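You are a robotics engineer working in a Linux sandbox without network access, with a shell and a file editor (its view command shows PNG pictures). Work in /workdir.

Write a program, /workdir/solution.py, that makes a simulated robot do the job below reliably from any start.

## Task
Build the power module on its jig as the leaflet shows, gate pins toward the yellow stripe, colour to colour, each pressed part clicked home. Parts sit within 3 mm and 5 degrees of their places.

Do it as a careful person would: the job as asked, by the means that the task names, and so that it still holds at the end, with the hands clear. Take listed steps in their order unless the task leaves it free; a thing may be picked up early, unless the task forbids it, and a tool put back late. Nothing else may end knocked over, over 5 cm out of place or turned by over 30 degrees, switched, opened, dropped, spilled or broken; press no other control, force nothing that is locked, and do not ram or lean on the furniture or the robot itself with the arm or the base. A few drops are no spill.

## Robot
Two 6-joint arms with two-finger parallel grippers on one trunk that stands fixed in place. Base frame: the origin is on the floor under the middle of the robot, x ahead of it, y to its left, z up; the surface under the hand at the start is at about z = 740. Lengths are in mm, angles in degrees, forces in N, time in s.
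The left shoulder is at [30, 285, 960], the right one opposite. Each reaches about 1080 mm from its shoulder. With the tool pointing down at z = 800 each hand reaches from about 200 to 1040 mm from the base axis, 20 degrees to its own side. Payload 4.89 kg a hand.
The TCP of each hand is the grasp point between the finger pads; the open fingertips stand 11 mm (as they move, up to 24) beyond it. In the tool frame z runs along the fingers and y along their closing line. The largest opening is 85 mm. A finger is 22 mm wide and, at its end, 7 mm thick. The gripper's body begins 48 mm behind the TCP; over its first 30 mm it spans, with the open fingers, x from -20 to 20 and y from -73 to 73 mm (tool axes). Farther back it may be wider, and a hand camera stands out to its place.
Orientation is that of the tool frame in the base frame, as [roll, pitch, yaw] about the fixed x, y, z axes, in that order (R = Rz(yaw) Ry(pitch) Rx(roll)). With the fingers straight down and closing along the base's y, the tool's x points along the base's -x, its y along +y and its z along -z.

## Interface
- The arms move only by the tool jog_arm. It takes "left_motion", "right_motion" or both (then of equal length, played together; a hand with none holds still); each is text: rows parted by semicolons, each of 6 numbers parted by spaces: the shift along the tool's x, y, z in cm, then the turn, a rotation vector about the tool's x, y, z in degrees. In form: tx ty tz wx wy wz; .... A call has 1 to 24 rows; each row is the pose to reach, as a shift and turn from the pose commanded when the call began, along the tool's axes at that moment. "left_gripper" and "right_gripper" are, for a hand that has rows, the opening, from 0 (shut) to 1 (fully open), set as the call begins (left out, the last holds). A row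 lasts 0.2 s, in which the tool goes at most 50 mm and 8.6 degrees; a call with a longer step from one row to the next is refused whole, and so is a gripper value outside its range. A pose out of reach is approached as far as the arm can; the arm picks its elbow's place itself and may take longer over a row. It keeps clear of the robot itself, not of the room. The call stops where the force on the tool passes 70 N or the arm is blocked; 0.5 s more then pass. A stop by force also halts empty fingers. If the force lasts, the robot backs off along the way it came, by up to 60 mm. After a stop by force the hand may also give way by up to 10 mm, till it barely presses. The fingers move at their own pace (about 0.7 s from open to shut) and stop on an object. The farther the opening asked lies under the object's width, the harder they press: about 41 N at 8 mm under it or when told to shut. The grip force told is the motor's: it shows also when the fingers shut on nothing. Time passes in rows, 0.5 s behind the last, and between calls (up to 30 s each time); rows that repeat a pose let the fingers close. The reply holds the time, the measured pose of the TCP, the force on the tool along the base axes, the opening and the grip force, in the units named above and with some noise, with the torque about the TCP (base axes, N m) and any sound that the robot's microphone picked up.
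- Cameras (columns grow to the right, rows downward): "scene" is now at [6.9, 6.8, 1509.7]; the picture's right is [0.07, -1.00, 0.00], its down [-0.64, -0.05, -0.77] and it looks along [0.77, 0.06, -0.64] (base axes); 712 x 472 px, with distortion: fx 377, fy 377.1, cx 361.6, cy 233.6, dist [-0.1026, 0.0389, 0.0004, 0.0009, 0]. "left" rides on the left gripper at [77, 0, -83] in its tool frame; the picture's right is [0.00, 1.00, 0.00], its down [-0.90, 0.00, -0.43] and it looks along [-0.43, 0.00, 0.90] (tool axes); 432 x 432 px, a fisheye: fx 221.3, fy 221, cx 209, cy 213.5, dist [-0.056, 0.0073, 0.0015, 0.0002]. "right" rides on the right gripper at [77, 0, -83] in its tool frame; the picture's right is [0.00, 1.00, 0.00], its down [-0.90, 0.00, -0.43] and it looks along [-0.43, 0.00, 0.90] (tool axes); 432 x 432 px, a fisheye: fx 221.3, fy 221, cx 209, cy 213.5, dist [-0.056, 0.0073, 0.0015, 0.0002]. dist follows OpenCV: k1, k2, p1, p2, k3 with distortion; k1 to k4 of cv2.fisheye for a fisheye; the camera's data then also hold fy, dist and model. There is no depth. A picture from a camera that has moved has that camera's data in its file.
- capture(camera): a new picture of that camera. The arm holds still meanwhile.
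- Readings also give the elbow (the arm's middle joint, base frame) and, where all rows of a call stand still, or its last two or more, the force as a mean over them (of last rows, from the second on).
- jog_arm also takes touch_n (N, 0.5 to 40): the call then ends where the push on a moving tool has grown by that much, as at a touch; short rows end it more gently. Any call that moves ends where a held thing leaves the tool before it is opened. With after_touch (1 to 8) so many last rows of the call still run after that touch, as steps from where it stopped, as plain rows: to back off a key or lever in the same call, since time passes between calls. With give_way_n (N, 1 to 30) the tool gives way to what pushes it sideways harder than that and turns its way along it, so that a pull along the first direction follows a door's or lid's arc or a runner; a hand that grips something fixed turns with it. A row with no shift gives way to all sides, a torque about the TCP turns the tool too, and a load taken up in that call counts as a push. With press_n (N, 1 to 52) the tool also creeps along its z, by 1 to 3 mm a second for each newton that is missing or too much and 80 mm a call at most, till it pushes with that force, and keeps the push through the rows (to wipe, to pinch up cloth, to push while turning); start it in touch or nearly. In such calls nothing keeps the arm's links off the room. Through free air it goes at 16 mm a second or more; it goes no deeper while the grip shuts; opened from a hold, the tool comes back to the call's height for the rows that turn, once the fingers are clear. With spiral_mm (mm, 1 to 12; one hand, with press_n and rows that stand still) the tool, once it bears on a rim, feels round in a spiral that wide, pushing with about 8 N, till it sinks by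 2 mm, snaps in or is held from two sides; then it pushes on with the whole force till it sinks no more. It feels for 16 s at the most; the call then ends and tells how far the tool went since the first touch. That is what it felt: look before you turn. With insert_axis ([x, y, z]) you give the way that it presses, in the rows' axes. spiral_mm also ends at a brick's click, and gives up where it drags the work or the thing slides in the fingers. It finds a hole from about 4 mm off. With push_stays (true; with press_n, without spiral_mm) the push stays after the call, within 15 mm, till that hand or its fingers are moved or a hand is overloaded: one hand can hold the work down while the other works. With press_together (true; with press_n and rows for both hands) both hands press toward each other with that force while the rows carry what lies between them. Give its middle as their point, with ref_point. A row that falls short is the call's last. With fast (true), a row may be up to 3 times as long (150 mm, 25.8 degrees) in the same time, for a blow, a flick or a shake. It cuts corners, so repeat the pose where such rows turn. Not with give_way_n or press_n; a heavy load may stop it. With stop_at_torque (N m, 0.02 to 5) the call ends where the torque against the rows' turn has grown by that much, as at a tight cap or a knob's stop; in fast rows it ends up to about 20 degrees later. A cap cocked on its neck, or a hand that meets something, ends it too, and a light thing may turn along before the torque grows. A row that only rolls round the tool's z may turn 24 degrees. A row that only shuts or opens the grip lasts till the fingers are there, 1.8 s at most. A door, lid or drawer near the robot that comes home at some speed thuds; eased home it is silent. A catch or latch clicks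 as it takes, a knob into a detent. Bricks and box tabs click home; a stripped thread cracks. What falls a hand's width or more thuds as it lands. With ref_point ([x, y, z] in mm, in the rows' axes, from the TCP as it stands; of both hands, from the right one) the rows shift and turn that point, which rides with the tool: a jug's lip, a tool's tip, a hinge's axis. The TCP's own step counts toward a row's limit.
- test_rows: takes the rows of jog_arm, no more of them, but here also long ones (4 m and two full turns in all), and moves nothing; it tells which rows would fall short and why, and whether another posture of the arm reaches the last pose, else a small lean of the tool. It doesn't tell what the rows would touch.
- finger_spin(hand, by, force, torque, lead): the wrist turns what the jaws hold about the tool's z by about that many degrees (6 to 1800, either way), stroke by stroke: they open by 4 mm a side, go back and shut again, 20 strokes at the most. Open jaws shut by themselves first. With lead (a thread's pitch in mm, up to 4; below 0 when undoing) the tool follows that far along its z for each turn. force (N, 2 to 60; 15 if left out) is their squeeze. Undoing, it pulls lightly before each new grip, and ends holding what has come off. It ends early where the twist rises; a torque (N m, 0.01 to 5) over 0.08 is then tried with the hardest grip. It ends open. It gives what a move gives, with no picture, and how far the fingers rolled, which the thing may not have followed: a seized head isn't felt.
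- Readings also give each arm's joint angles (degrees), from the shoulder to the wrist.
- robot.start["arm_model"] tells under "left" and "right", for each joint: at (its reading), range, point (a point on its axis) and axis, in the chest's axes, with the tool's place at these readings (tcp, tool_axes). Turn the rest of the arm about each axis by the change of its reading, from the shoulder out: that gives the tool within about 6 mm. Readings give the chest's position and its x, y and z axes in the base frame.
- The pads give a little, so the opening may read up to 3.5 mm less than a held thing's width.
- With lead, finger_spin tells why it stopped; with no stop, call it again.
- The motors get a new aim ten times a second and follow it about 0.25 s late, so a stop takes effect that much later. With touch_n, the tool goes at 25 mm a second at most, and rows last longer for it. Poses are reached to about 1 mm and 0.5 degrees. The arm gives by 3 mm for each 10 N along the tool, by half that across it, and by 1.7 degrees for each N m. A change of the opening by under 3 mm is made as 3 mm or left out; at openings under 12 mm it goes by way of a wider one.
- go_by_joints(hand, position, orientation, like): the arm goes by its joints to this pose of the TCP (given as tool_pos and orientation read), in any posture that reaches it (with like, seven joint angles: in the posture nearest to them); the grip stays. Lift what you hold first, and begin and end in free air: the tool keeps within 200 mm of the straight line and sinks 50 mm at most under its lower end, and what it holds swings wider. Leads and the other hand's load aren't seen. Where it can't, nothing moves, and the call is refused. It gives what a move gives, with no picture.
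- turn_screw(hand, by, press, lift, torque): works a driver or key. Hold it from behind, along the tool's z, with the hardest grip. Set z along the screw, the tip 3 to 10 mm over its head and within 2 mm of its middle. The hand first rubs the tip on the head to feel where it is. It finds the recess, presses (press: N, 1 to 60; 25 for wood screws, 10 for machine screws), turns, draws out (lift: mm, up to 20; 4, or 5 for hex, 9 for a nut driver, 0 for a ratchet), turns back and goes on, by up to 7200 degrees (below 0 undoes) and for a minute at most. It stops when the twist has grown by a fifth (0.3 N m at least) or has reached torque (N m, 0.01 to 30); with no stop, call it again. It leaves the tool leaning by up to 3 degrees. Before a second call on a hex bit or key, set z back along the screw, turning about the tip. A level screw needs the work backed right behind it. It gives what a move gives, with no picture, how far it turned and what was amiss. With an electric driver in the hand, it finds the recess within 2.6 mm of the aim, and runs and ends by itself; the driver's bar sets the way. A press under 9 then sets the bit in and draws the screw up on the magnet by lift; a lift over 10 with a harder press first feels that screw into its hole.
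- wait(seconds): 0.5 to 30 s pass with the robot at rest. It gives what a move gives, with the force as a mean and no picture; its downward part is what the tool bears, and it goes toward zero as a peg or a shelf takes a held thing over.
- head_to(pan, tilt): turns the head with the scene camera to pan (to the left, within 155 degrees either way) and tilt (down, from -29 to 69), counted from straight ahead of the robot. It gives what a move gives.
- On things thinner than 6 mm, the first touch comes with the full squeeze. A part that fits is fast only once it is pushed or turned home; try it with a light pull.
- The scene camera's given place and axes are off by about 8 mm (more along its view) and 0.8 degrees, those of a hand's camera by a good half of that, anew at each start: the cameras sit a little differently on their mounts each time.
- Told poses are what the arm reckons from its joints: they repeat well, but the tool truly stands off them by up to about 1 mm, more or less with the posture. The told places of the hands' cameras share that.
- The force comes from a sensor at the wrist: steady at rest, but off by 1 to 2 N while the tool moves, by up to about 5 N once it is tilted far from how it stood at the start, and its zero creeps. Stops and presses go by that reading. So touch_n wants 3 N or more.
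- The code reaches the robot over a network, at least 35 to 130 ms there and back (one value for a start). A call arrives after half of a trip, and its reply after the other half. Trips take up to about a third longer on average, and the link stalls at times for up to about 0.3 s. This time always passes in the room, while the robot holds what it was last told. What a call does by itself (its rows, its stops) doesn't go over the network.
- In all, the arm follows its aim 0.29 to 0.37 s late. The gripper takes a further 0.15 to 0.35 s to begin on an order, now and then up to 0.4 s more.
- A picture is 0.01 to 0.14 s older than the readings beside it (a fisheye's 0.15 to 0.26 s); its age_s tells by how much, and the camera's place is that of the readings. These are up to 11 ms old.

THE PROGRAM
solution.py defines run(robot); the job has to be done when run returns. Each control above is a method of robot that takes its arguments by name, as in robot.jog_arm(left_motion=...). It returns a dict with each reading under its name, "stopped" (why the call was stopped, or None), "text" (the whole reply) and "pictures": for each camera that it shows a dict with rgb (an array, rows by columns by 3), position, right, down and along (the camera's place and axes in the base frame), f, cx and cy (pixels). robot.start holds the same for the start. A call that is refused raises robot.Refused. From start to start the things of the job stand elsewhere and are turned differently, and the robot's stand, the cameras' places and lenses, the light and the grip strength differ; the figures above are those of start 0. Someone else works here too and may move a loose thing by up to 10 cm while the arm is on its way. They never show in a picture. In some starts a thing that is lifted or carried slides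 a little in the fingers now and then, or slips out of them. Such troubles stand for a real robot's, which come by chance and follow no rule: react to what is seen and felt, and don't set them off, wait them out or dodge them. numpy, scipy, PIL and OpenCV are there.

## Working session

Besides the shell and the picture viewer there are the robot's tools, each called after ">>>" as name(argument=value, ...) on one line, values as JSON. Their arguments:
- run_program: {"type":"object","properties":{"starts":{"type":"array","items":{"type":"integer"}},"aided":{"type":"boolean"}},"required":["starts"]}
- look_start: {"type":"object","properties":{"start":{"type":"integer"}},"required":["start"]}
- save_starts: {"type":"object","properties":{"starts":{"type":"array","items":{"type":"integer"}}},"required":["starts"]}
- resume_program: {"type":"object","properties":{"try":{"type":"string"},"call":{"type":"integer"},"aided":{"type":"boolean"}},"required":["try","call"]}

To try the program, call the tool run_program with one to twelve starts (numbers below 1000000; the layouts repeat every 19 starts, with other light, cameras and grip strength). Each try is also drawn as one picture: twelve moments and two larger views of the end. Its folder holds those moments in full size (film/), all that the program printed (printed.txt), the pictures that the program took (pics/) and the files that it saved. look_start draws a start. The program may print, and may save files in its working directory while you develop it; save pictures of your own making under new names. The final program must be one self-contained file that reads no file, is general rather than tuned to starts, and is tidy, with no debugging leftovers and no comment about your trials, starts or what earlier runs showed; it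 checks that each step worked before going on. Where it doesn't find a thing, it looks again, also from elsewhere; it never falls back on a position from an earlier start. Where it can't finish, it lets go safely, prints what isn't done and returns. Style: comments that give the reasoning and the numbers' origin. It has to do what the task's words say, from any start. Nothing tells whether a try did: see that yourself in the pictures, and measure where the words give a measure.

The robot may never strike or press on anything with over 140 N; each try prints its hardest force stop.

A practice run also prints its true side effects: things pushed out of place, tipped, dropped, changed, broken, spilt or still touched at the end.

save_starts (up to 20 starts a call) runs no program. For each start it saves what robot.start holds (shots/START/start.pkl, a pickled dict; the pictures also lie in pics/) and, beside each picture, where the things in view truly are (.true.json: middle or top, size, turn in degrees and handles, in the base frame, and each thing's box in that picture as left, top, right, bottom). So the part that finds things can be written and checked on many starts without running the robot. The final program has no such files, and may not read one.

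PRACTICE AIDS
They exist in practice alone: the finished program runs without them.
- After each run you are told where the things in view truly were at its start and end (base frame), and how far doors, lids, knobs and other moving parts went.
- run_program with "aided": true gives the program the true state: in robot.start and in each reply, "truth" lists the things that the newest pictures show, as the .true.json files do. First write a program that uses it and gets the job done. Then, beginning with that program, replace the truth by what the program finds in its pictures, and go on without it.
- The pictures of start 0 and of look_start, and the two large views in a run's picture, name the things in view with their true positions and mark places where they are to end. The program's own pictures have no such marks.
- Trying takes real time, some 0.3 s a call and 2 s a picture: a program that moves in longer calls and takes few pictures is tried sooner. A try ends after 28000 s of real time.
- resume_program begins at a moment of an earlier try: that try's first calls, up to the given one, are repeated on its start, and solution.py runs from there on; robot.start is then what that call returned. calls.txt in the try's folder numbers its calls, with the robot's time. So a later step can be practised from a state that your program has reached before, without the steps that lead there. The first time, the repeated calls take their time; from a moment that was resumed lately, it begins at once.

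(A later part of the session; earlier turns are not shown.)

```bash
cd /workdir; ls; wc -l src/*.py dev/*.py; ls runs | tail -30
```

```text
dev
pics
runs
shots
solution.py
src
start0
    87 src/a_head.py
   212 src/b_parts.py
   428 src/c_vision.py
    53 src/d_room.py
   232 src/e_arm.py
    62 src/f_calibration.py
   203 src/g_scene.py
   238 src/h_plan.py
   446 src/i_job.py
    50 dev/arm0.py
    25 dev/ba.py
    60 dev/base.py
    23 dev/drop.py
     8 dev/ed.py
    28 dev/ex1.py
    28 dev/ex2.py
    23 dev/ex3.py
    25 dev/ex4.py
    24 dev/kin.py
    27 dev/lib.py
    35 dev/m1.py
    15 dev/m2.py
    14 dev/m3.py
    16 dev/meas.py
    33 dev/recorder.py
    18 dev/replay.py
    15 dev/snap.py
    13 dev/sv.py
    16 dev/tools.py
  2457 total
013_start2
013_start5
014_start2
014_start4
015_start2
015_start4
016_start10
016_start11
016_start12
016_start14
016_start15
016_start16
016_start18
016_start19
016_start20
016_start22
016_start7
016_start9
017_start10
017_start12
017_start13
017_start15
017_start17
017_start18
017_start19
017_start5
017_start6
017_start7
017_start8
017_start9
```

```bash
cd /workdir; cat src/i_job.py
```

```text
# ---------------------------------------------------------------------------------------------- the job

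# The leaflet's steps in their order.
SEATS = ([Seat(BASEPLATE, 0, 0, BED_Z, 22, 5, -4, (0, 0, 5)), Seat(FRAME, 0, 0, FRAME_Z, 19, 1, 1, (0, -16, 18))]
         + [Seat(BUSHING, *POSTS[i], FLOOR_Z, 17, 6.5, 11, (0, 0, 18), 1) for i in (0, 3, 1, 2)]
         + [Seat(SUBSTRATE, x, BAY_Y, FLOOR_Z, 16, 9, 19, (0, LUG_Y, 37)) for x in BAYS]
         + [Seat(kind, x, BAY_Y, 29, 10, 7, 12, (0, 0, 38), 1) for kind, x in zip(TERMINALS, (-TERMINAL_X, TERMINAL_X))]
         + [Seat(HEADER, x, HEADER_Y, 29, 10, 5.5, 11.5, (0, 12.5, 19), 1) for x in BAYS]
         + [Seat(LID, 0, LID_Y, FRAME_TOP, 21, 9, 1.2, (0, -8, 6), 1)]
         + [Seat(kind, x, BAY_Y + LUG_Y, LID_TOP, 15, 10, 7, (0, 0, 19), 1) for kind, x in zip(COVERS, BAYS)]
         + [Seat(BAR, 0, HEADER_Y, 48, 8, 4.5, 3, (0, 0, 12), 1)])


class Builder:
    def __init__(self, robot):
        self.hands = [Hand(robot, 'left'), Hand(robot, 'right')]
        self.scene = Scene()
        self.move = None            # the last one begun
        self.source = None          # where its part was taken from
        self.placed = None          # the part that has been let go in its seat, till it is pressed home

    # Looking

    def park(self, hand):
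        rest = shift(520, hand.sign * 620, 960) @ POINTING_DOWN
        if distance(hand.T, rest) > 20:
            hand.travel(rest, self.scene.obstacles())

    def use(self, hand):
        """Only one arm is over the bench at a time."""
        for other in self.hands:
            if other is not hand:
                self.park(other)

    def look(self, hand):
        view = hand.view(*hand.photograph())
        return self.scene.balanced(view, [Body(hand.load.shape, hand.T @ hand.load.T)] if hand.load else [])

    def hover(self, hand, point, reach, opening=20.0, bound_for=None, slant=0, bearing=0):
        """Bring a camera over a point, as near to that slant as the arm can, and turned to suit the next pose."""
        self.use(hand)
        obstacles = self.scene.obstacles()
        for more in range(0, 49 - slant, 8):
            poses = hand.sight_poses(np.r_[point[:2], BENCH_Z], reach + more, slant + more, bearing)
            gap, lowest = hand.room(poses, obstacles, (opening,))
            poses = poses[(gap > 10) & (lowest > TRAVEL_HEIGHT + 2)]
            if len(poses) > 3:
                effort = hand.effort(poses) + (0 if bound_for is None else 1.5 * hand.effort(poses, bound_for))
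                return hand.travel(poses[np.argmin(effort)], obstacles, opening)
        raise Setback('the %s hand cannot look at %s' % (hand.side, np.round(point[:2])))

    def nearer_hand(self, point):
        return self.hands[int(point[1] < 0)]

    def sweep(self, stagger):
        """Pictures of the whole strip of bench that the arms can reach.  Each shows some 180 mm around."""
        shots = []
        for hand, columns in zip(self.hands, ((50, 300, 550), (-450, -200))):
            for x, y in [(735, y) for y in columns] + [(955, y) for y in columns[::-1]]:
                self.hover(hand, (x, y + stagger), 285)
                shots.append((hand, hand.photograph()))
        return shots

    def get_bearings(self, stagger):
        """Find the jig, calibrate both cameras on it, and chart the bench with all parts."""
        scene, shots = self.scene, self.sweep(stagger)
        scene.module = [Body(JIG, find_jig([scene.balanced(hand.view(*shot)) for hand, shot in shots]))]
        for hand in self.hands[::-1]:
            self.use(hand)
            views = []
            for goal in calibration_poses(hand, scene.module[0].T, scene.obstacles()):
                hand.travel(goal, scene.obstacles())
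                views.append(self.look(hand))
            scene.module[0].T = calibrate(hand, views, scene.module[0].T)
        views = [scene.balanced(hand.view(*shot)) for hand, shot in shots]
        scene.chart(views)
        scene.recognise(views, [view.eye for view in views], 200)

    def survey(self, kind, point, reach):
        """Look for a part from three sides, which also finds it askew or on top of the module."""
        hand, views = self.nearer_hand(point), []
        for choices in ((-80, -50, -25), (0,), (80, 50, 25)):
            for bearing in choices:
                with contextlib.suppress(Setback):
                    self.hover(hand, point, 190 + reach / 3, slant=28 * (bearing != 0), bearing=bearing)
                    views.append(self.look(hand))
                    break
        part = self.scene.locate(kind, views, point, reach) if len(views) > 1 else None
        if part and reach > 60:     # the rim of a wide search is seen poorly
            return self.survey(kind, part.middle, 30)
        if part:
            self.scene.loose.append(part)
            self.scene.strays = [stray for stray in self.scene.strays if not overlap(stray, part)]

    def scan(self, point):
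        """Look for parts that lie on the bench around a point."""
        point = np.clip(point[:2], (650, -520), (955, 620))
        self.hover(self.nearer_hand(point), point, 260)
        view = self.look(self.nearer_hand(point))
        self.scene.update(view, view.eye, 190)

    def search(self, kind):
        """Look for a missing part: where it was lost, on the module, all over the bench, then at what is odd."""
        scene = self.scene
        hints, scene.hints = scene.hints[::-1], []

        def visit(points, reach=None):
            for point in points:
                with contextlib.suppress(Setback):
                    if scene.missing(kind):
                        self.survey(kind, point, reach) if reach else self.scan(point)

        visit(hints)
        visit(hints, 110)
        visit([hint[:2] + step for hint in hints for step in ((-70, 70), (-70, -70))])
        visit([scene.module[0].middle], 130)
        visit([(x, y + stagger) for stagger in (0, 125) for y in range(-450, 551, 250) for x in (735, 955)])
        visit([stray.middle for stray in scene.strays], 40)
        if scene.missing(kind):
            raise Setback('a %s is nowhere to be seen' % kind.name)

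    # Moving a part

    def plan(self, parts, seat):
        """Of these parts the one that needs the fewest moves, and its first move."""
        planners = [Planner(self.scene, self.hands, part, seat) for part in parts]
        for stops in range(4):
            for planner in planners:
                move = planner.first_move(planner.part.T, stops)
                if move:
                    dbg('plan', seat.kind.name, 'stops', stops, move.hand.side, 'w', move.grip.width, 'lean', lean_of(planner.part.T @ move.grasp),
                        lean_of(move.target @ move.grasp), 'to', move.target[:3, 3], 'merit', move.merit, len(planner.known))
                    return planner.part, move
        for planner in planners:
            move = planner.drag()
            if move:
                dbg('plan drag', move.hand.side, planner.part.middle, (move.target - planner.part.T)[:3, 3], lean_of(planner.part.T @ move.grasp))
                return planner.part, move
        self.scene.strays = []
        self.doubt(parts[0], 'no way was found to take the %s')

    def doubt(self, part, complaint):
        """Give up the move; the part will be measured anew, from several sides."""
        self.scene.doubts.append(part.middle)
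        raise Setback(complaint % part.shape.name)

    def inspect(self, part, move):
        """Look at a part from close above; returns it as it is found there, and the view."""
        kind, place = part.shape, part.middle
        self.hover(move.hand, place, 190 if kind.large else 162, move.opening, part.T @ move.grasp)
        view = self.look(move.hand)
        self.scene.update(view, place, 75)
        found = [body for body in self.scene.loose if body.shape is kind and np.linalg.norm(body.middle - place) < 25]
        if not found:
            self.scene.hints.append(place)
            raise Setback('the %s is no longer where it was' % kind.name)
        return min(found, key=lambda body: np.linalg.norm(body.middle - place)), view

    def above(self, hand, goal, opening):
        """The pose straight over `goal` at which the hand and its load are at the height for travelling."""
        lowest = hand.room(goal[None], self.scene.obstacles(), (opening,), hand.load, -90)[1][0]
        return raised(goal, max(15, TRAVEL_HEIGHT + 2 - lowest))

    def confirm(self, part, top_view, view):
        """Refine a part's pose by a second view, from over the grasp; is it still there, and does it lie that way?"""
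        kind, others = part.shape, [body for body in self.scene.bodies if body is not part]
        flats = [Flat(v, part.middle, kind.radius + 35, 1.0 + kind.large) for v in (top_view, view)]
        steep = view.eye[2] - BENCH_Z > 0.5 * np.linalg.norm(view.eye - part.middle)
        judged = [self.scene.judge(kind, T, flats[:1 + steep], others) for T in [part.T] + part.rivals * int(steep)]
        merit, _, best = max(judged, key=lambda entry: entry[0])
        misread = merit > judged[0][0] + 0.08
        part.T = (best if misread else judged[0][2]).T
        evidence = fit(part, [view], others, HELD_FAST, reaches=(2.5,))[1] + flats[1].likeness(part)
        dbg('hover fit', steep, np.array([j[0] for j in judged]), evidence, part.middle)
        if misread or evidence < 0.85:
            self.doubt(part, 'the %s does not lie as it seemed to')

    def pick(self, part, move, top_view):
        """Take a part.  The pads give, so the opening may read 3.5 mm less than its width."""
        hand, scene, width = move.hand, self.scene, move.grip.width
        self.use(hand)
        hand.travel(self.above(hand, backed(part.T @ move.grasp, 12), width), scene.obstacles(), move.opening)
        if not part.surveyed:
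            self.confirm(part, top_view, self.look(hand))
        goal = part.T @ move.grasp
        touched = hand.feel(backed(goal, 12)) or hand.feel(goal, 2.5)
        dbg('at grasp', touched, (inverse(goal) @ hand.T)[:3, 3], rotation_vector(inverse(goal) @ hand.T))
        arrived = distance(hand.T, goal) < 3
        if arrived:
            hand.grip(0)
        if not (arrived and max(1.0, width - 3.5) < hand.opening < width + 1.5):
            dbg('opening', hand.opening, width)
            hand.grip(move.opening)
            hand.go(backed(hand.aim, 15))
            scene.misses.append(goal)
            self.doubt(part, 'the fingers did not get hold of the %s as they should')
        hand.load = Body(part.shape, centred(inverse(hand.T) @ part.T, move))
        scene.loose.remove(part)
        self.source = None if part.askew else part.T
        if part.T[2, 3] > BENCH_Z + 8 and part.shape.large and not part.askew:
            scene.props.append(plain_block(raised(part.T, BENCH_Z - part.T[2, 3]), *(part.shape.high - part.shape.low)[:2], 12))

    def drag(self, part, move):
        """Slide a part along under the fingertips.  The arm gives 0.3 mm for each newton: 1.5 mm make about 5 N."""
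        hand, start, end = move.hand, part.T @ move.grasp, move.target @ move.grasp
        self.use(hand)
        hand.travel(self.above(hand, start, 0), self.scene.obstacles(), 0)
        if not (hand.feel(raised(start, 8)) or hand.feel(raised(start, -4), 1.5)):
            self.doubt(part, 'the fingertips missed the %s')
        start, way = raised(hand.aim, -1.5), (end - start)[:3, 3]
        hand.follow([shift(*share * way) @ start for share in np.r_[0, np.linspace(0, 1, 20), 1]])
        hand.go(raised(hand.aim, 30))
        part.T, part.surveyed = move.target, False
        if part.askew:
            self.doubt(part, 'the %s had to be pushed aside')

    def set_down(self, move, target):
        hand, scene = move.hand, self.scene
        goal = target @ inverse(hand.load.T)
        hand.travel(self.above(hand, goal, hand.opening), scene.obstacles())
        touched = hand.feel(raised(goal, 9)) or hand.feel(raised(goal, -3), 1.2)
        dbg('set down', touched, hand.T[2, 3] - goal[2, 3], hand.force)
        scene.loose.append(Body(hand.load.shape, target))
        scene.props = [prop for prop in scene.props if not overlap(prop, scene.loose[-1])]
        hand.load = None
        hand.grip(opening_for(move.grip, 3))

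    # Fitting a part

    def locate_module(self, view, held=()):
        """Set the module where this view shows it, which takes out the error of this arm in this posture."""
        module = self.scene.module
        T, quality = fit(module[0], [view], [*self.scene.bodies, *held], FLAT,
                         riders=[body for body in module[1:] if body.shape.large])
        change = T @ np.linalg.inv(module[0].T)
        dbg('module', quality, T[:3, 3] - module[0].T[:3, 3], heading_of(T) - heading_of(module[0].T))
        if quality < 0.5:
            raise Setback('the module does not look as it should')
        for body in module:
            body.T = change @ body.T
        return change

    def locate_load(self, hand, view):
        """A long part may have slid or tipped between the pads, which tells at its ends."""
        held = Body(hand.load.shape, hand.T @ hand.load.T)
        spread = (2, 0, 4, 0, 0, 0) if held.shape is BAR else (5, 1, 8, 1, 5, 2)    # the bar is too thin to show a tilt
        T, quality = max((fit(held, [view], self.scene.bodies, spread, hand.T[:3, :3], reaches)
                          for reaches in ((2.5, 1.5), (8, 4, 2.5, 1.5))),
                         key=lambda found: found[1] - distance(found[0], held.T) / 100)
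        dbg('in hand', quality, (inverse(hand.T) @ T)[:3, 3] - hand.load.T[:3, 3], rotation_vector(inverse(hand.T) @ T @ inverse(hand.load.T)))
        if quality < 0.5:
            raise Setback('the %s is not in the fingers as it was taken' % held.shape.name)
        hand.load.T = inverse(hand.T) @ T

    def insert(self, move, seat):
        """Bring the held part into its seat, with a light push only."""
        hand, scene, kind = move.hand, self.scene, seat.kind
        clicks = hand.clicks
        for _ in range(2):
            hand.travel(raised(move.target, seat.entry + 9) @ inverse(hand.load.T), scene.obstacles())
            view = self.look(hand)
            if kind.large:
                self.locate_load(hand, view)
            move.target = self.locate_module(view, [Body(kind, hand.T @ hand.load.T)]) @ move.target
            goal = move.target @ inverse(hand.load.T)

            def state(tag):
                P = inverse(scene.module[0].T @ seat.offset) @ hand.T @ hand.load.T
                dbg('  ', tag, P[:3, 3], 'F', hand.force, 'o', hand.opening)

            hand.go(raised(goal, seat.entry + 8))
            hand.feel(raised(goal, -5), 1.5)
            state('feel')
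            if hand.T[2, 3] - goal[2, 3] > seat.slack:
                reply = hand.jog([hand.aim] * 3, press_n=9, spiral_mm=3)
                state('spiral ' + ' | '.join(extra(reply))[42:75])
            if -3.5 < hand.T[2, 3] - goal[2, 3] < seat.slack or hand.clicks > clicks:
                return
        scene.misses.append(self.source @ move.grasp)
        raise Setback('the %s does not go into its seat' % kind.name)

    def press_home(self, hand, seat, clicks):
        """Push on the placed part with shut fingertips, since it would slide between the pads; tells if it is home."""
        place, goals, leans = self.placed.T, [], []
        yaws = (90, 270) if seat.kind is HEADER else ANY_TURN       # the fingers' flat side passes beside its pins
        for angle, yaw, lean in itertools.product(seat.kind.turns[:2], yaws, range(0, 19, 3)):
            T = place @ turn(Z, angle) @ shift(*seat.top) @ turn(Z, yaw) @ POINTING_DOWN
            tipped = rotation_vector(hand.toward_shoulder(T[:3, 3], lean))
            goals.append(nudged(T, np.r_[0, 0, 0, tipped], T[:3, 3]) @ shift(0, 0, -fingertip(0)))
            leans.append(lean)
        goals = np.array(goals)
        gap = hand.room(goals, self.scene.obstacles(without=self.placed), (0,))[0]
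        best = np.argmin(hand.effort(goals) + 40 * np.array(leans) - 60 * np.clip(gap, 0, 4) + 9999 * (gap < 0))
        goal = goals[best]
        hand.rise(100)
        hand.go(raised(goal, hand.aim[2, 3] - goal[2, 3]), 0, rest=3)
        for force, aside in ((30, 0), (50, 0.8), (50, -0.8)) if seat.clicks else ((6, 0), (15, 0)):
            aim = shift(*aside * place[:3, 1]) @ goal
            hand.go(raised(aim, 12), rest=1)
            touched = hand.feel(raised(aim, -4), 2)
            before = hand.T[2, 3] - goal[2, 3]
            if touched and hand.T[2, 3] - goal[2, 3] < seat.slack + 1:
                hand.jog([hand.aim] * 8, press_n=force)
            height = hand.T[2, 3] - goal[2, 3]
            dbg('   press', force, touched, before, height, hand.force, 'lean', leans[best], gap[best], 'clicks', self.clicks - clicks)
            hand.go(raised(hand.aim, 30))
            if touched and abs(height) < 1.8 and self.clicks >= clicks + seat.clicks:
                return True
        return touched and abs(height) < 1.0        # all the way down under the hardest push, though no click was heard

    @property
    def clicks(self):
        return sum(hand.clicks for hand in self.hands)

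    def recover(self):
        """Get back to empty hands, high over the bench.  A part that is still held is set down again."""
        for hand in self.hands:
            if hand.load and hand.holds:
                self.set_down(self.move, self.move.target if self.source is None else self.source)
            elif hand.load:
                self.scene.hints.append(apply(hand.T @ hand.load.T, hand.load.shape.middle))
                hand.load = None
            hand.rise(90)

    def find(self, kind):
        """Clear up what was lost or doubted, and return the parts of a kind that may be taken next."""
        scene = self.scene
        for part in [body for body in scene.loose if any(math.dist(body.middle, place) < 10 for place in scene.doubts)]:
            scene.doubts = [place for place in scene.doubts if math.dist(part.middle, place) >= 10]
            scene.loose.remove(part)
            self.survey(part.shape, part.middle, 45)
            if scene.missing(part.shape):
                scene.hints.append(part.middle)
        if scene.missing(kind):
            self.search(kind)
        parts = [body for body in scene.loose if body.shape is kind]
        return [body for body in parts if body.askew] or parts      # a fallen one may be in the way of the others

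    def advance(self, seat):
        """One move toward filling a seat; returns the hand that is to press the part, if it is in."""
        scene, parts, view = self.scene, self.find(seat.kind), None
        if parts[0].askew and seat.holds(parts[0].T, scene.module[0].T):    # it fell right into its place
            hand, place = self.nearer_hand(parts[0].middle), scene.module[0].T @ seat.offset
            self.hover(hand, place[:3, 3], 200)
            place = self.locate_module(self.look(hand)) @ place
            scene.loose.remove(parts[0])
            return self.settle(hand, Body(seat.kind, place))
        part, move = self.plan(parts, seat)
        for _ in range(0 if part.surveyed else 2):
            hand = move.hand
            part, view = self.inspect(part, move)
            part, move = self.plan([part], seat)
            if move.hand is hand:
                break
        if not move.grip:
            return self.drag(part, move)
        self.move = move
        self.pick(part, move, view)
        if not move.final:
            return self.set_down(move, move.target)
        self.insert(move, seat)
        move.hand.load = None
        move.hand.grip(opening_for(move.grip, 2.5))
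        return self.settle(move.hand, Body(seat.kind, move.target))

    def settle(self, hand, part):
        self.placed = part
        self.scene.module.append(part)
        return hand

    def fit_part(self, seat):
        """Fill a seat.  A part may need four moves; the other rounds are for mishaps."""
        clicks, hand = self.clicks, None
        for _ in range(16):
            try:
                self.recover()
                hand = hand or self.advance(seat)
                if hand and self.press_home(hand, seat, clicks):
                    return
                if hand:
                    hand = None
                    self.scene.loose.append(self.scene.module.pop())
                    self.doubt(self.placed, 'the %s is not home')
            except Setback as setback:
                print(setback)
        raise Setback('the %s could not be fitted' % seat.kind.name)

    def begin(self):
        for stagger in (0, 70, -70):
            try:
                return self.get_bearings(stagger)
            except Setback as setback:
                print(setback)
                self.recover()
        raise Setback('the jig was not found')

    def review(self):
        """A last look at the module: the names of the parts in plain sight that do not show as they should."""
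        module, hand = self.scene.module, self.nearer_hand(self.scene.module[0].middle)
        self.hover(hand, module[0].middle, 220)
        view = self.look(hand)
        self.locate_module(view)
        dbg('review', np.array([(Edges(view, part, module, 2.5).expected, fit(part, [view], module, HELD_FAST, reaches=(2.5,))[1]) for part in module[1:]]).T)
        return [part.shape.name for part in module[1:] if Edges(view, part, module, 2.5).expected > 30
                and fit(part, [view], module, HELD_FAST, reaches=(2.5,))[1] < 0.3]

    def withdraw(self):
        """Leave the work with empty hands.  A part that cannot be put back is lowered till it rests on something."""
        with contextlib.suppress(Setback):
            self.recover()
        for hand in self.hands:
            with contextlib.suppress(Setback):
                if hand.load:
                    hand.load = None
                    hand.feel(raised(hand.aim, BENCH_Z - hand.T[2, 3]))
                    hand.grip(hand.opening + 8)
                hand.rise(130)
                self.park(hand)


def backed(T, height):
    """A tool pose raised, but along the pads' faces if they are not upright."""
    return shift(*height * unit(Z - T[:3, 1] * T[2, 1])) @ T


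def centred(T, move):
    """A held part's pose in the tool's frame, once the pads have drawn it to their middle and squared it."""
    line = apply(pose(T[:3, :3]), move.grip.line)
    line *= np.sign(line[1])
    middle = apply(T, move.grip.middle)
    return nudged(T, np.r_[0, -middle[1], 0, np.degrees(np.cross(line, Y))], middle)


def run(robot):
    builder, to_do = Builder(robot), list(SEATS)
    try:
        builder.begin()
        while to_do:
            builder.fit_part(to_do[0])
            to_do.pop(0)
        amiss = builder.review()
        print('The module is built.' if not amiss else 'Fitted, but not seen in place: ' + ', '.join(amiss))
    except Setback as setback:
        print('Stopped: %s. Not fitted: %s' % (setback, ', '.join(seat.kind.name for seat in to_do) or 'nothing'))
    finally:
        builder.withdraw()
```

```bash
cd /workdir; cat src/a_head.py src/b_parts.py
```

```text
"""Build the power module on its jig.

The hand cameras are calibrated on the jig and on their own fingertips.  Every part is found by matching a
small solid model to the pictures.  A part that lies on its side, or that the inserting hand cannot take
as it is, is first set down upright on a free spot of the bench.  Each part is then looked at in the hand,
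put in under force control, pressed till it clicks, and checked in a picture.

Lengths are in mm, angles in degrees, forces in N.  A pose is a 4 x 4 matrix.
"""
import contextlib
import functools
import itertools
import math
import re

import cv2
import numpy as np
from scipy.optimize import least_squares
from scipy.spatial.transform import Rotation

BENCH_Z = 740.0                 # height of the bench top, from the robot's data
X, Y, Z = np.eye(3)


class Setback(Exception):
    """A step did not go as planned; the caller looks again and plans anew."""


# ---------------------------------------------------------------------------------------------- poses

def unit(v):
    return v / np.maximum(np.linalg.norm(v, axis=-1, keepdims=True), 1e-12)


def pose(rotation=np.eye(3), position=(0, 0, 0)):
    result = np.eye(4)
    result[:3, :3], result[:3, 3] = rotation, position
    return result


def shift(x, y, z):
    return pose(position=(x, y, z))


def turn(axis, degrees=1.0):
    """The pose that turns about `axis` by its length times `degrees`."""
    return pose(cv2.Rodrigues(np.radians(degrees) * np.asarray(axis, float))[0])


def inverse(T):
    return pose(T[:3, :3].T, -T[:3, :3].T @ T[:3, 3])


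def apply(T, points):
    return points @ T[:3, :3].T + T[:3, 3]


def rotation_vector(T):
    return Rotation.from_matrix(T[:3, :3]).as_rotvec(degrees=True)


def angle_between(A, B):
    return math.degrees(math.acos(np.clip((np.sum(A[:3, :3] * B[:3, :3]) - 1) / 2, -1, 1)))


def distance(A, B):
    return float(np.linalg.norm(A[:3, 3] - B[:3, 3]))


def nudged(T, change, pivot):
    """T shifted by change[:3] and turned by the rotation vector change[3:] about the point `pivot`."""
    return shift(*(pivot + change[:3])) @ turn(change[3:]) @ shift(*-pivot) @ T


def raised(T, height):
    return shift(0, 0, height) @ T


def lean_of(T):
    """Angle between the vertical and the z line of a pose."""
    return math.degrees(math.acos(min(1.0, abs(T[2, 2]))))


def heading_of(T):
    """The direction on the bench of a pose's x, or of its z if the x stands upright."""
    line = T[:3, 0] if abs(T[2, 0]) < 0.7 else T[:3, 2]
    return math.degrees(math.atan2(line[1], line[0]))
# ---------------------------------------------------------------------------------------------- parts

# Colours as multiples of the bench's grey in the same picture, which cancels the light and the colour cast.
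COLOURS = {name: np.array(rgb, np.float32) for name, rgb in {
    'bench': (1.0, 1.0, 1.0), 'black': (.55, .54, .55), 'hole': (.25, .25, .24), 'well': (.62, .60, .50),
    'cream': (1.95, 1.92, 1.62), 'silver': (1.85, 1.85, 1.85), 'jig': (.76, 1.07, 1.42),
    'yellow': (2.05, 1.70, .45), 'brass': (1.70, 1.30, .40), 'copper': (1.85, 1.02, .52),
    'orange': (2.10, 1.10, .45), 'green': (.58, 1.35, .68), 'red': (1.55, .45, .45), 'blue': (.48, .80, 1.65),
    'pink': (2.05, 1.27, 1.40), 'pad': (.55, .52, .48), 'finger': (.27, .26, .24), 'rust': (.95, .48, .22),
}.items()}


class Solid:
    """A convex prism along z.  A `mark` is only seen (a hole, a label); anything else is also in the way."""

    def __init__(self, outline, z0, z1, colour, mark=False):
        outline = np.array(outline, float)
        count = len(outline)
        self.colour, self.mark = colour, mark
        self.corners = np.array([(*xy, z) for z in (z0, z1) for xy in outline])
        sides = unit(np.cross(np.roll(self.corners[:count], -1, 0) - self.corners[:count], Z))
        self.normals = np.vstack([sides, Z, -Z])
        self.offsets = np.r_[np.sum(sides * self.corners[:count], 1), z1, -z0]
        self.low, self.high = self.corners.min(0), self.corners.max(0)
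        self.edges = []             # (one end, other end, normals of the two faces, seen only as an outline)
        for i in range(count):
            j = (i + 1) % count
            self.edges.append((self.corners[count + i], self.corners[count + j], sides[i], Z, False))
            if z1 - z0 > 0.5:
                self.edges.append((self.corners[i], self.corners[j], sides[i], -Z, False))
                self.edges.append((self.corners[j], self.corners[count + j], sides[i], sides[j], count > 4))


def box(x, y, width, depth, z0, z1, colour, mark=False):
    return Solid([(x + i * width / 2, y + j * depth / 2) for i, j in ((-1, -1), (1, -1), (1, 1), (-1, 1))],
                 z0, z1, colour, mark)


def rod(x, y, diameter, z0, z1, colour, mark=False):
    angles = np.radians(np.arange(0, 360, 22.5))
    return Solid(np.c_[x + diameter / 2 * np.cos(angles), y + diameter / 2 * np.sin(angles)], z0, z1, colour, mark)


def patch(x, y, width, depth, z, colour):
    return box(x, y, width, depth, z - 0.05, z + 0.05, colour, mark=True)


def spot(x, y, diameter, z, colour):
    return rod(x, y, diameter, z - 0.05, z + 0.05, colour, mark=True)


class Shape:
    """A set of solids, with points along their edges for fitting it to pictures."""

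    def __init__(self, solids, spacing=2.5):
        self.solids = solids
        self.blocks = [solid for solid in solids if not solid.mark]     # what a finger has to keep clear of
        self.corners = np.vstack([s.corners for s in solids])
        self.low, self.high = self.corners.min(0).round(1), self.corners.max(0).round(1)
        self.middle = (self.low + self.high) / 2
        self.radius = float(np.linalg.norm(self.high - self.middle))
        rows = []
        for solid in solids:
            for a, b, normal_1, normal_2, outline in solid.edges:
                count = max(1, round(np.linalg.norm(b - a) / spacing))
                rows += [(a + (b - a) * (i + 1) / (count + 1), unit(b - a), normal_1, normal_2, outline)
                         for i in range(count)]
        self.points, self.tangents, self.normals_1, self.normals_2, self.outline = map(np.array, zip(*rows))


class Grip:
    """Two opposite faces of a box: `axis` (0, 1 or 2) is the closing line, `low` and `high` are its corners.

    `offsets` are the places along the faces that the pads may take, `spin` turns the box about the part's z.
    A grip that is only `for_carrying` holds the part well enough to move it, but not to press it home.
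    """

    def __init__(self, axis, low, high, offsets=range(-14, 15, 2), spin=0, for_carrying=False):
        low, high, R = np.array(low, float), np.array(high, float), turn(Z, spin)[:3, :3]
        self.line, self.middle, self.width = R[:, axis], R @ (low + high) / 2, high[axis] - low[axis]
        self.offsets, self.for_carrying = np.array(offsets, float), for_carrying
        spans = [np.arange(a + 0.5, b) - (a + b) / 2 if i != axis else [0] for i, (a, b) in enumerate(zip(low, high))]
        self.face = np.array(list(itertools.product(*spans))) @ R.T         # a point for each square millimetre


# The ways a part can rest, as the turn from upright.
UPRIGHT, ON_FRONT, ON_END, UPSIDE_DOWN = np.eye(4), turn(X, 90), turn(Y, 90), turn(X, 180)
ANY_REST = (ON_FRONT, UPRIGHT, ON_END, UPSIDE_DOWN)


class Kind(Shape):
    """A kind of part, modelled as it stands in the module: origin under its middle, x along the module."""

    def __init__(self, name, solids, colour, count=1, grips=(), rests=(UPRIGHT,), turns=(0,), risers=(0,),
                 spacing=2.5, shades=(), telltale=None, blocks=None):
        super().__init__(solids, spacing)
        self.blocks = blocks or self.blocks
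        self.name, self.count, self.grips = name, count, grips
        self.large = self.radius > 50
        self.colour = colour        # the colour by which it is spotted
        self.telltale = telltale    # a second colour that has to show, where the first could be a shadow
        self.rests = rests          # how it may be found lying
        self.turns = turns          # turns about its z that leave it the same
        self.shades = shades        # (normal, dark points, light points, least contrast) that tell its top from its bottom
        self.risers = risers        # heights above the bench at which it may be found

    def resting(self, rest, x, y, yaw, height=0.0):
        """The pose of the part at rest with its middle over (x, y)."""
        middle, lowest = apply(rest, self.middle), apply(rest, self.corners)[:, 2].min()
        return shift(x, y, BENCH_Z + height) @ turn(Z, yaw) @ shift(-middle[0], -middle[1], -lowest) @ rest


def cap_shades(width, depth, seam):
    """A cap is hollow below, which is 70 % darker, and has a seam near its top, which is 6 % darker."""
    hollow = np.outer(np.linspace(-5, 5, 9), X)
    shades = [(-Z, hollow, hollow + (depth / 2 - 1.5) * Y, 0.25)]
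    for normal, along, half, span in ((Y, X, depth / 2, width / 2), (X, Y, width / 2, depth / 2)):
        for side in (-1, 1):
            line = side * half * normal + np.outer(np.linspace(2 - span, span - 2, 15), along) + seam * Z
            shades.append((side * normal, line, np.vstack([line - 1.4 * Z, line + 1.4 * Z]), 0.03))
    return shades


# All sizes below are measured in calibrated close-ups of the parts.
PITCH = 42.2                                                    # between the three bays
BAYS = (-PITCH, 0.0, PITCH)
POSTS = [(x, y) for x in (-88.0, 88.0) for y in (16.0, -16.0)]  # the jig's four pins
BAY_Y, HEADER_Y, TERMINAL_X, LUG_Y, LID_Y = 4.7, -22.9, 68.6, 10.2, 6.2
BED_Z, FRAME_Z, FLOOR_Z, FRAME_TOP, LID_TOP = 18.0, 21.0, 23.0, 39.0, 45.0     # heights over the bench
COVER_COLOURS = ('orange', 'green', 'yellow')                   # the lid's patches from left to right
HALF_TURN, ANY_TURN = (0, 180), (0, 90, 180, 270)

JIG = Kind('jig', [box(0, 0, 242, 110.2, 0, 10, 'jig'), box(0, 0, 193.6, 41.7, 10, BED_Z, 'silver'),
                   patch(0, -47.9, 190, 12.4, 10.2, 'yellow')]
           + [rod(x, y, 5, BED_Z, 40, 'well') for x, y in POSTS], 'jig', spacing=8)
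BASEPLATE = Kind('baseplate', [box(0, 0, 194, 52, 0, 5, 'silver')] + [spot(x, y, 6, 5, 'hole') for x, y in POSTS],
                 'silver', grips=[Grip(1, (-97, -26, 0), (97, 26, 5), (0, -10, 10, -20, 20))],
                 turns=HALF_TURN, risers=(12, 0), spacing=6)
FRAME = Kind('frame', [box(0, 0, 150, 59, 0, 18, 'cream'), box(0, 0, 201, 59, 0, 10, 'cream')]
             + [patch(x, BAY_Y, 39, 43, 18, 'well') for x in BAYS]
             + [patch(x, HEADER_Y, 18.8, 7.8, 18, 'well') for x in BAYS]
             + [patch(x, BAY_Y, 8.8, 18.8, 18, 'well') for x in (-TERMINAL_X, TERMINAL_X)]
             + [patch(-TERMINAL_X, -11.8, 9, 8, 18, 'red'), patch(TERMINAL_X, -11.8, 9, 8, 18, 'blue')]
             + [spot(x, y, 10.6, 10, 'hole') for x, y in POSTS],
             'cream', grips=[Grip(1, (-75, -29.5, 0), (75, 29.5, 18), (0, -20, 20))], spacing=6,
             blocks=[box(0, 27.85, 150, 3.3, 0, 18, None), box(0, -23.15, 150, 12.7, 0, 18, None)]
             + [box(side * x, 0, width, 59, 0, height, None) for side in (-1, 1)
                for x, width, height in ((PITCH / 2, 3.2, 18), (68.35, 13.3, 18), (87.75, 25.5, 10))])
BUSHING = Kind('bushing', [rod(0, 0, 9.8, 0, 8, 'brass'), rod(0, 0, 13.8, 8, 18, 'brass')]
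               + [spot(0, 0, 6, z, 'hole') for z in (0, 18)],
               'brass', count=4, grips=[Grip(0, (-6.9, -2, 8), (6.9, 2, 18), spin=spin) for spin in (0, 45, 90, 135)]
               + [Grip(2, (-4, -4, 0), (4, 4, 18), for_carrying=True)],
               rests=(ON_FRONT, UPRIGHT, UPSIDE_DOWN), turns=ANY_TURN, spacing=1.5)
SUBSTRATE = Kind('substrate', [box(0, 0, 38, 42, 0, 1.5, 'silver'), patch(0, 0, 34.6, 38.6, 1.6, 'copper'),
                               box(0, LUG_Y, 14, 2.5, 1.5, 37, 'copper')]
                 + [patch(x, y, w, d, 1.8, 'black') for x in (-8.5, 8.5) for y, w, d in ((-11, 10, 10), (0, 8, 5))],
                 'copper', count=3, spacing=3,
                 grips=[Grip(axis, (-7, LUG_Y - 1.25, 12), (7, LUG_Y + 1.25, 37), for_carrying=axis == 0) for axis in (1, 0)])
TERMINALS = [Kind(colour + ' terminal', [box(0, 0, 8, 18, 0, 24, colour), box(0, 0, 2, 14, 24, 38, 'copper')],
                  colour, grips=[Grip(axis, (-4, -9, 0), (4, 9, 24)) for axis in (0, 1)],
                  rests=(UPRIGHT, ON_END, ON_FRONT), turns=HALF_TURN, spacing=2)
             for colour in ('red', 'blue')]
HEADER = Kind('header', [box(0, 0, 18, 7, 0, 19, 'black')]
              + [box(x, 0, 1.6, 1.6, 19, 26, 'brass') for x in (-5.0, -1.67, 1.67, 5.0)],
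              'black', count=3, grips=[Grip(axis, (-9, -3.5, 0), (9, 3.5, 19)) for axis in (0, 1)]
              + [Grip(2, (-6, -3.5, 0), (6, 3.5, 26), for_carrying=True)],
              rests=(ON_FRONT, UPRIGHT, ON_END), turns=HALF_TURN, spacing=2, telltale='brass')
LID = Kind('lid', [box(0, 0, 125.4, 47, 0, 6, 'black')]
           + [patch(x, 8.7, 16.8, 5.4, 6, 'hole') for x in BAYS]
           + [patch(x, -3.9, 22.4, 7.5, 6, colour) for x, colour in zip(BAYS, COVER_COLOURS)],
           'black', grips=[Grip(1, (-62, -23.5, 0), (62, 23.5, 6), (-PITCH / 2, PITCH / 2))], risers=(12, 0),
           spacing=4)
COVERS = [Kind(colour + ' cover', [box(0, 0, 22, 11, 0, 19, colour)], colour,
               grips=[Grip(axis, (-11, -5.5, 0), (11, 5.5, 19), for_carrying=axis == 2) for axis in (0, 1, 2)],
               rests=ANY_REST, turns=HALF_TURN, spacing=2, shades=cap_shades(22, 11, 16.3))
          for colour in COVER_COLOURS]
BAR = Kind('shorting bar', [box(0, 0, 109, 11, 0, 12, 'pink')], 'pink',
           grips=[Grip(1, (-54, -5.5, 0), (54, 5.5, 12), (0, -PITCH / 2, PITCH / 2))], turns=HALF_TURN, spacing=4)
KINDS = [FRAME, BASEPLATE, LID, BAR, SUBSTRATE, *COVERS, *TERMINALS, BUSHING, HEADER]     # the plainest to see first


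class Body:
    """A shape somewhere in the room."""

    def __init__(self, shape, T):
        self.shape, self.T = shape, T
        self.rivals = []            # other poses that its picture allows
        self.surveyed = False       # whether it was measured from several sides
        self.askew = False          # whether it lies on anything but the bare bench

    @property
    def middle(self):
        return apply(self.T, self.shape.middle)


def fingertip(opening):
    """How far the fingertips stand beyond the TCP: each swings on a 57 mm link, from 11 (open) to 24.2."""
    return 24.2 - 57.15 + math.sqrt(57.15 ** 2 - (opening / 2 - 6) ** 2)


@functools.lru_cache(maxsize=None)
def hand_shapes(opening):
    """What a hand's camera sees of its own hand: the two pads, and generous boxes that hide the rest."""
    tip, half = fingertip(opening), opening / 2
    pads, rest = [], [box(0, 0, 50, 180, -90, -44, None)]
    for side in (-1, 1):
        pads.append(box(0, side * (half + 3.2), 22, 6.4, tip - 38, tip - 3.7, 'finger'))
        rest.append(box(0, side * (half + 10.5), 24, 8, tip - 38, tip - 10, None))
        rest.append(box(0, side * (half + 17), 42, 42, -60, tip - 32, None))
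    return Shape(pads), Shape(rest, spacing=100)
```

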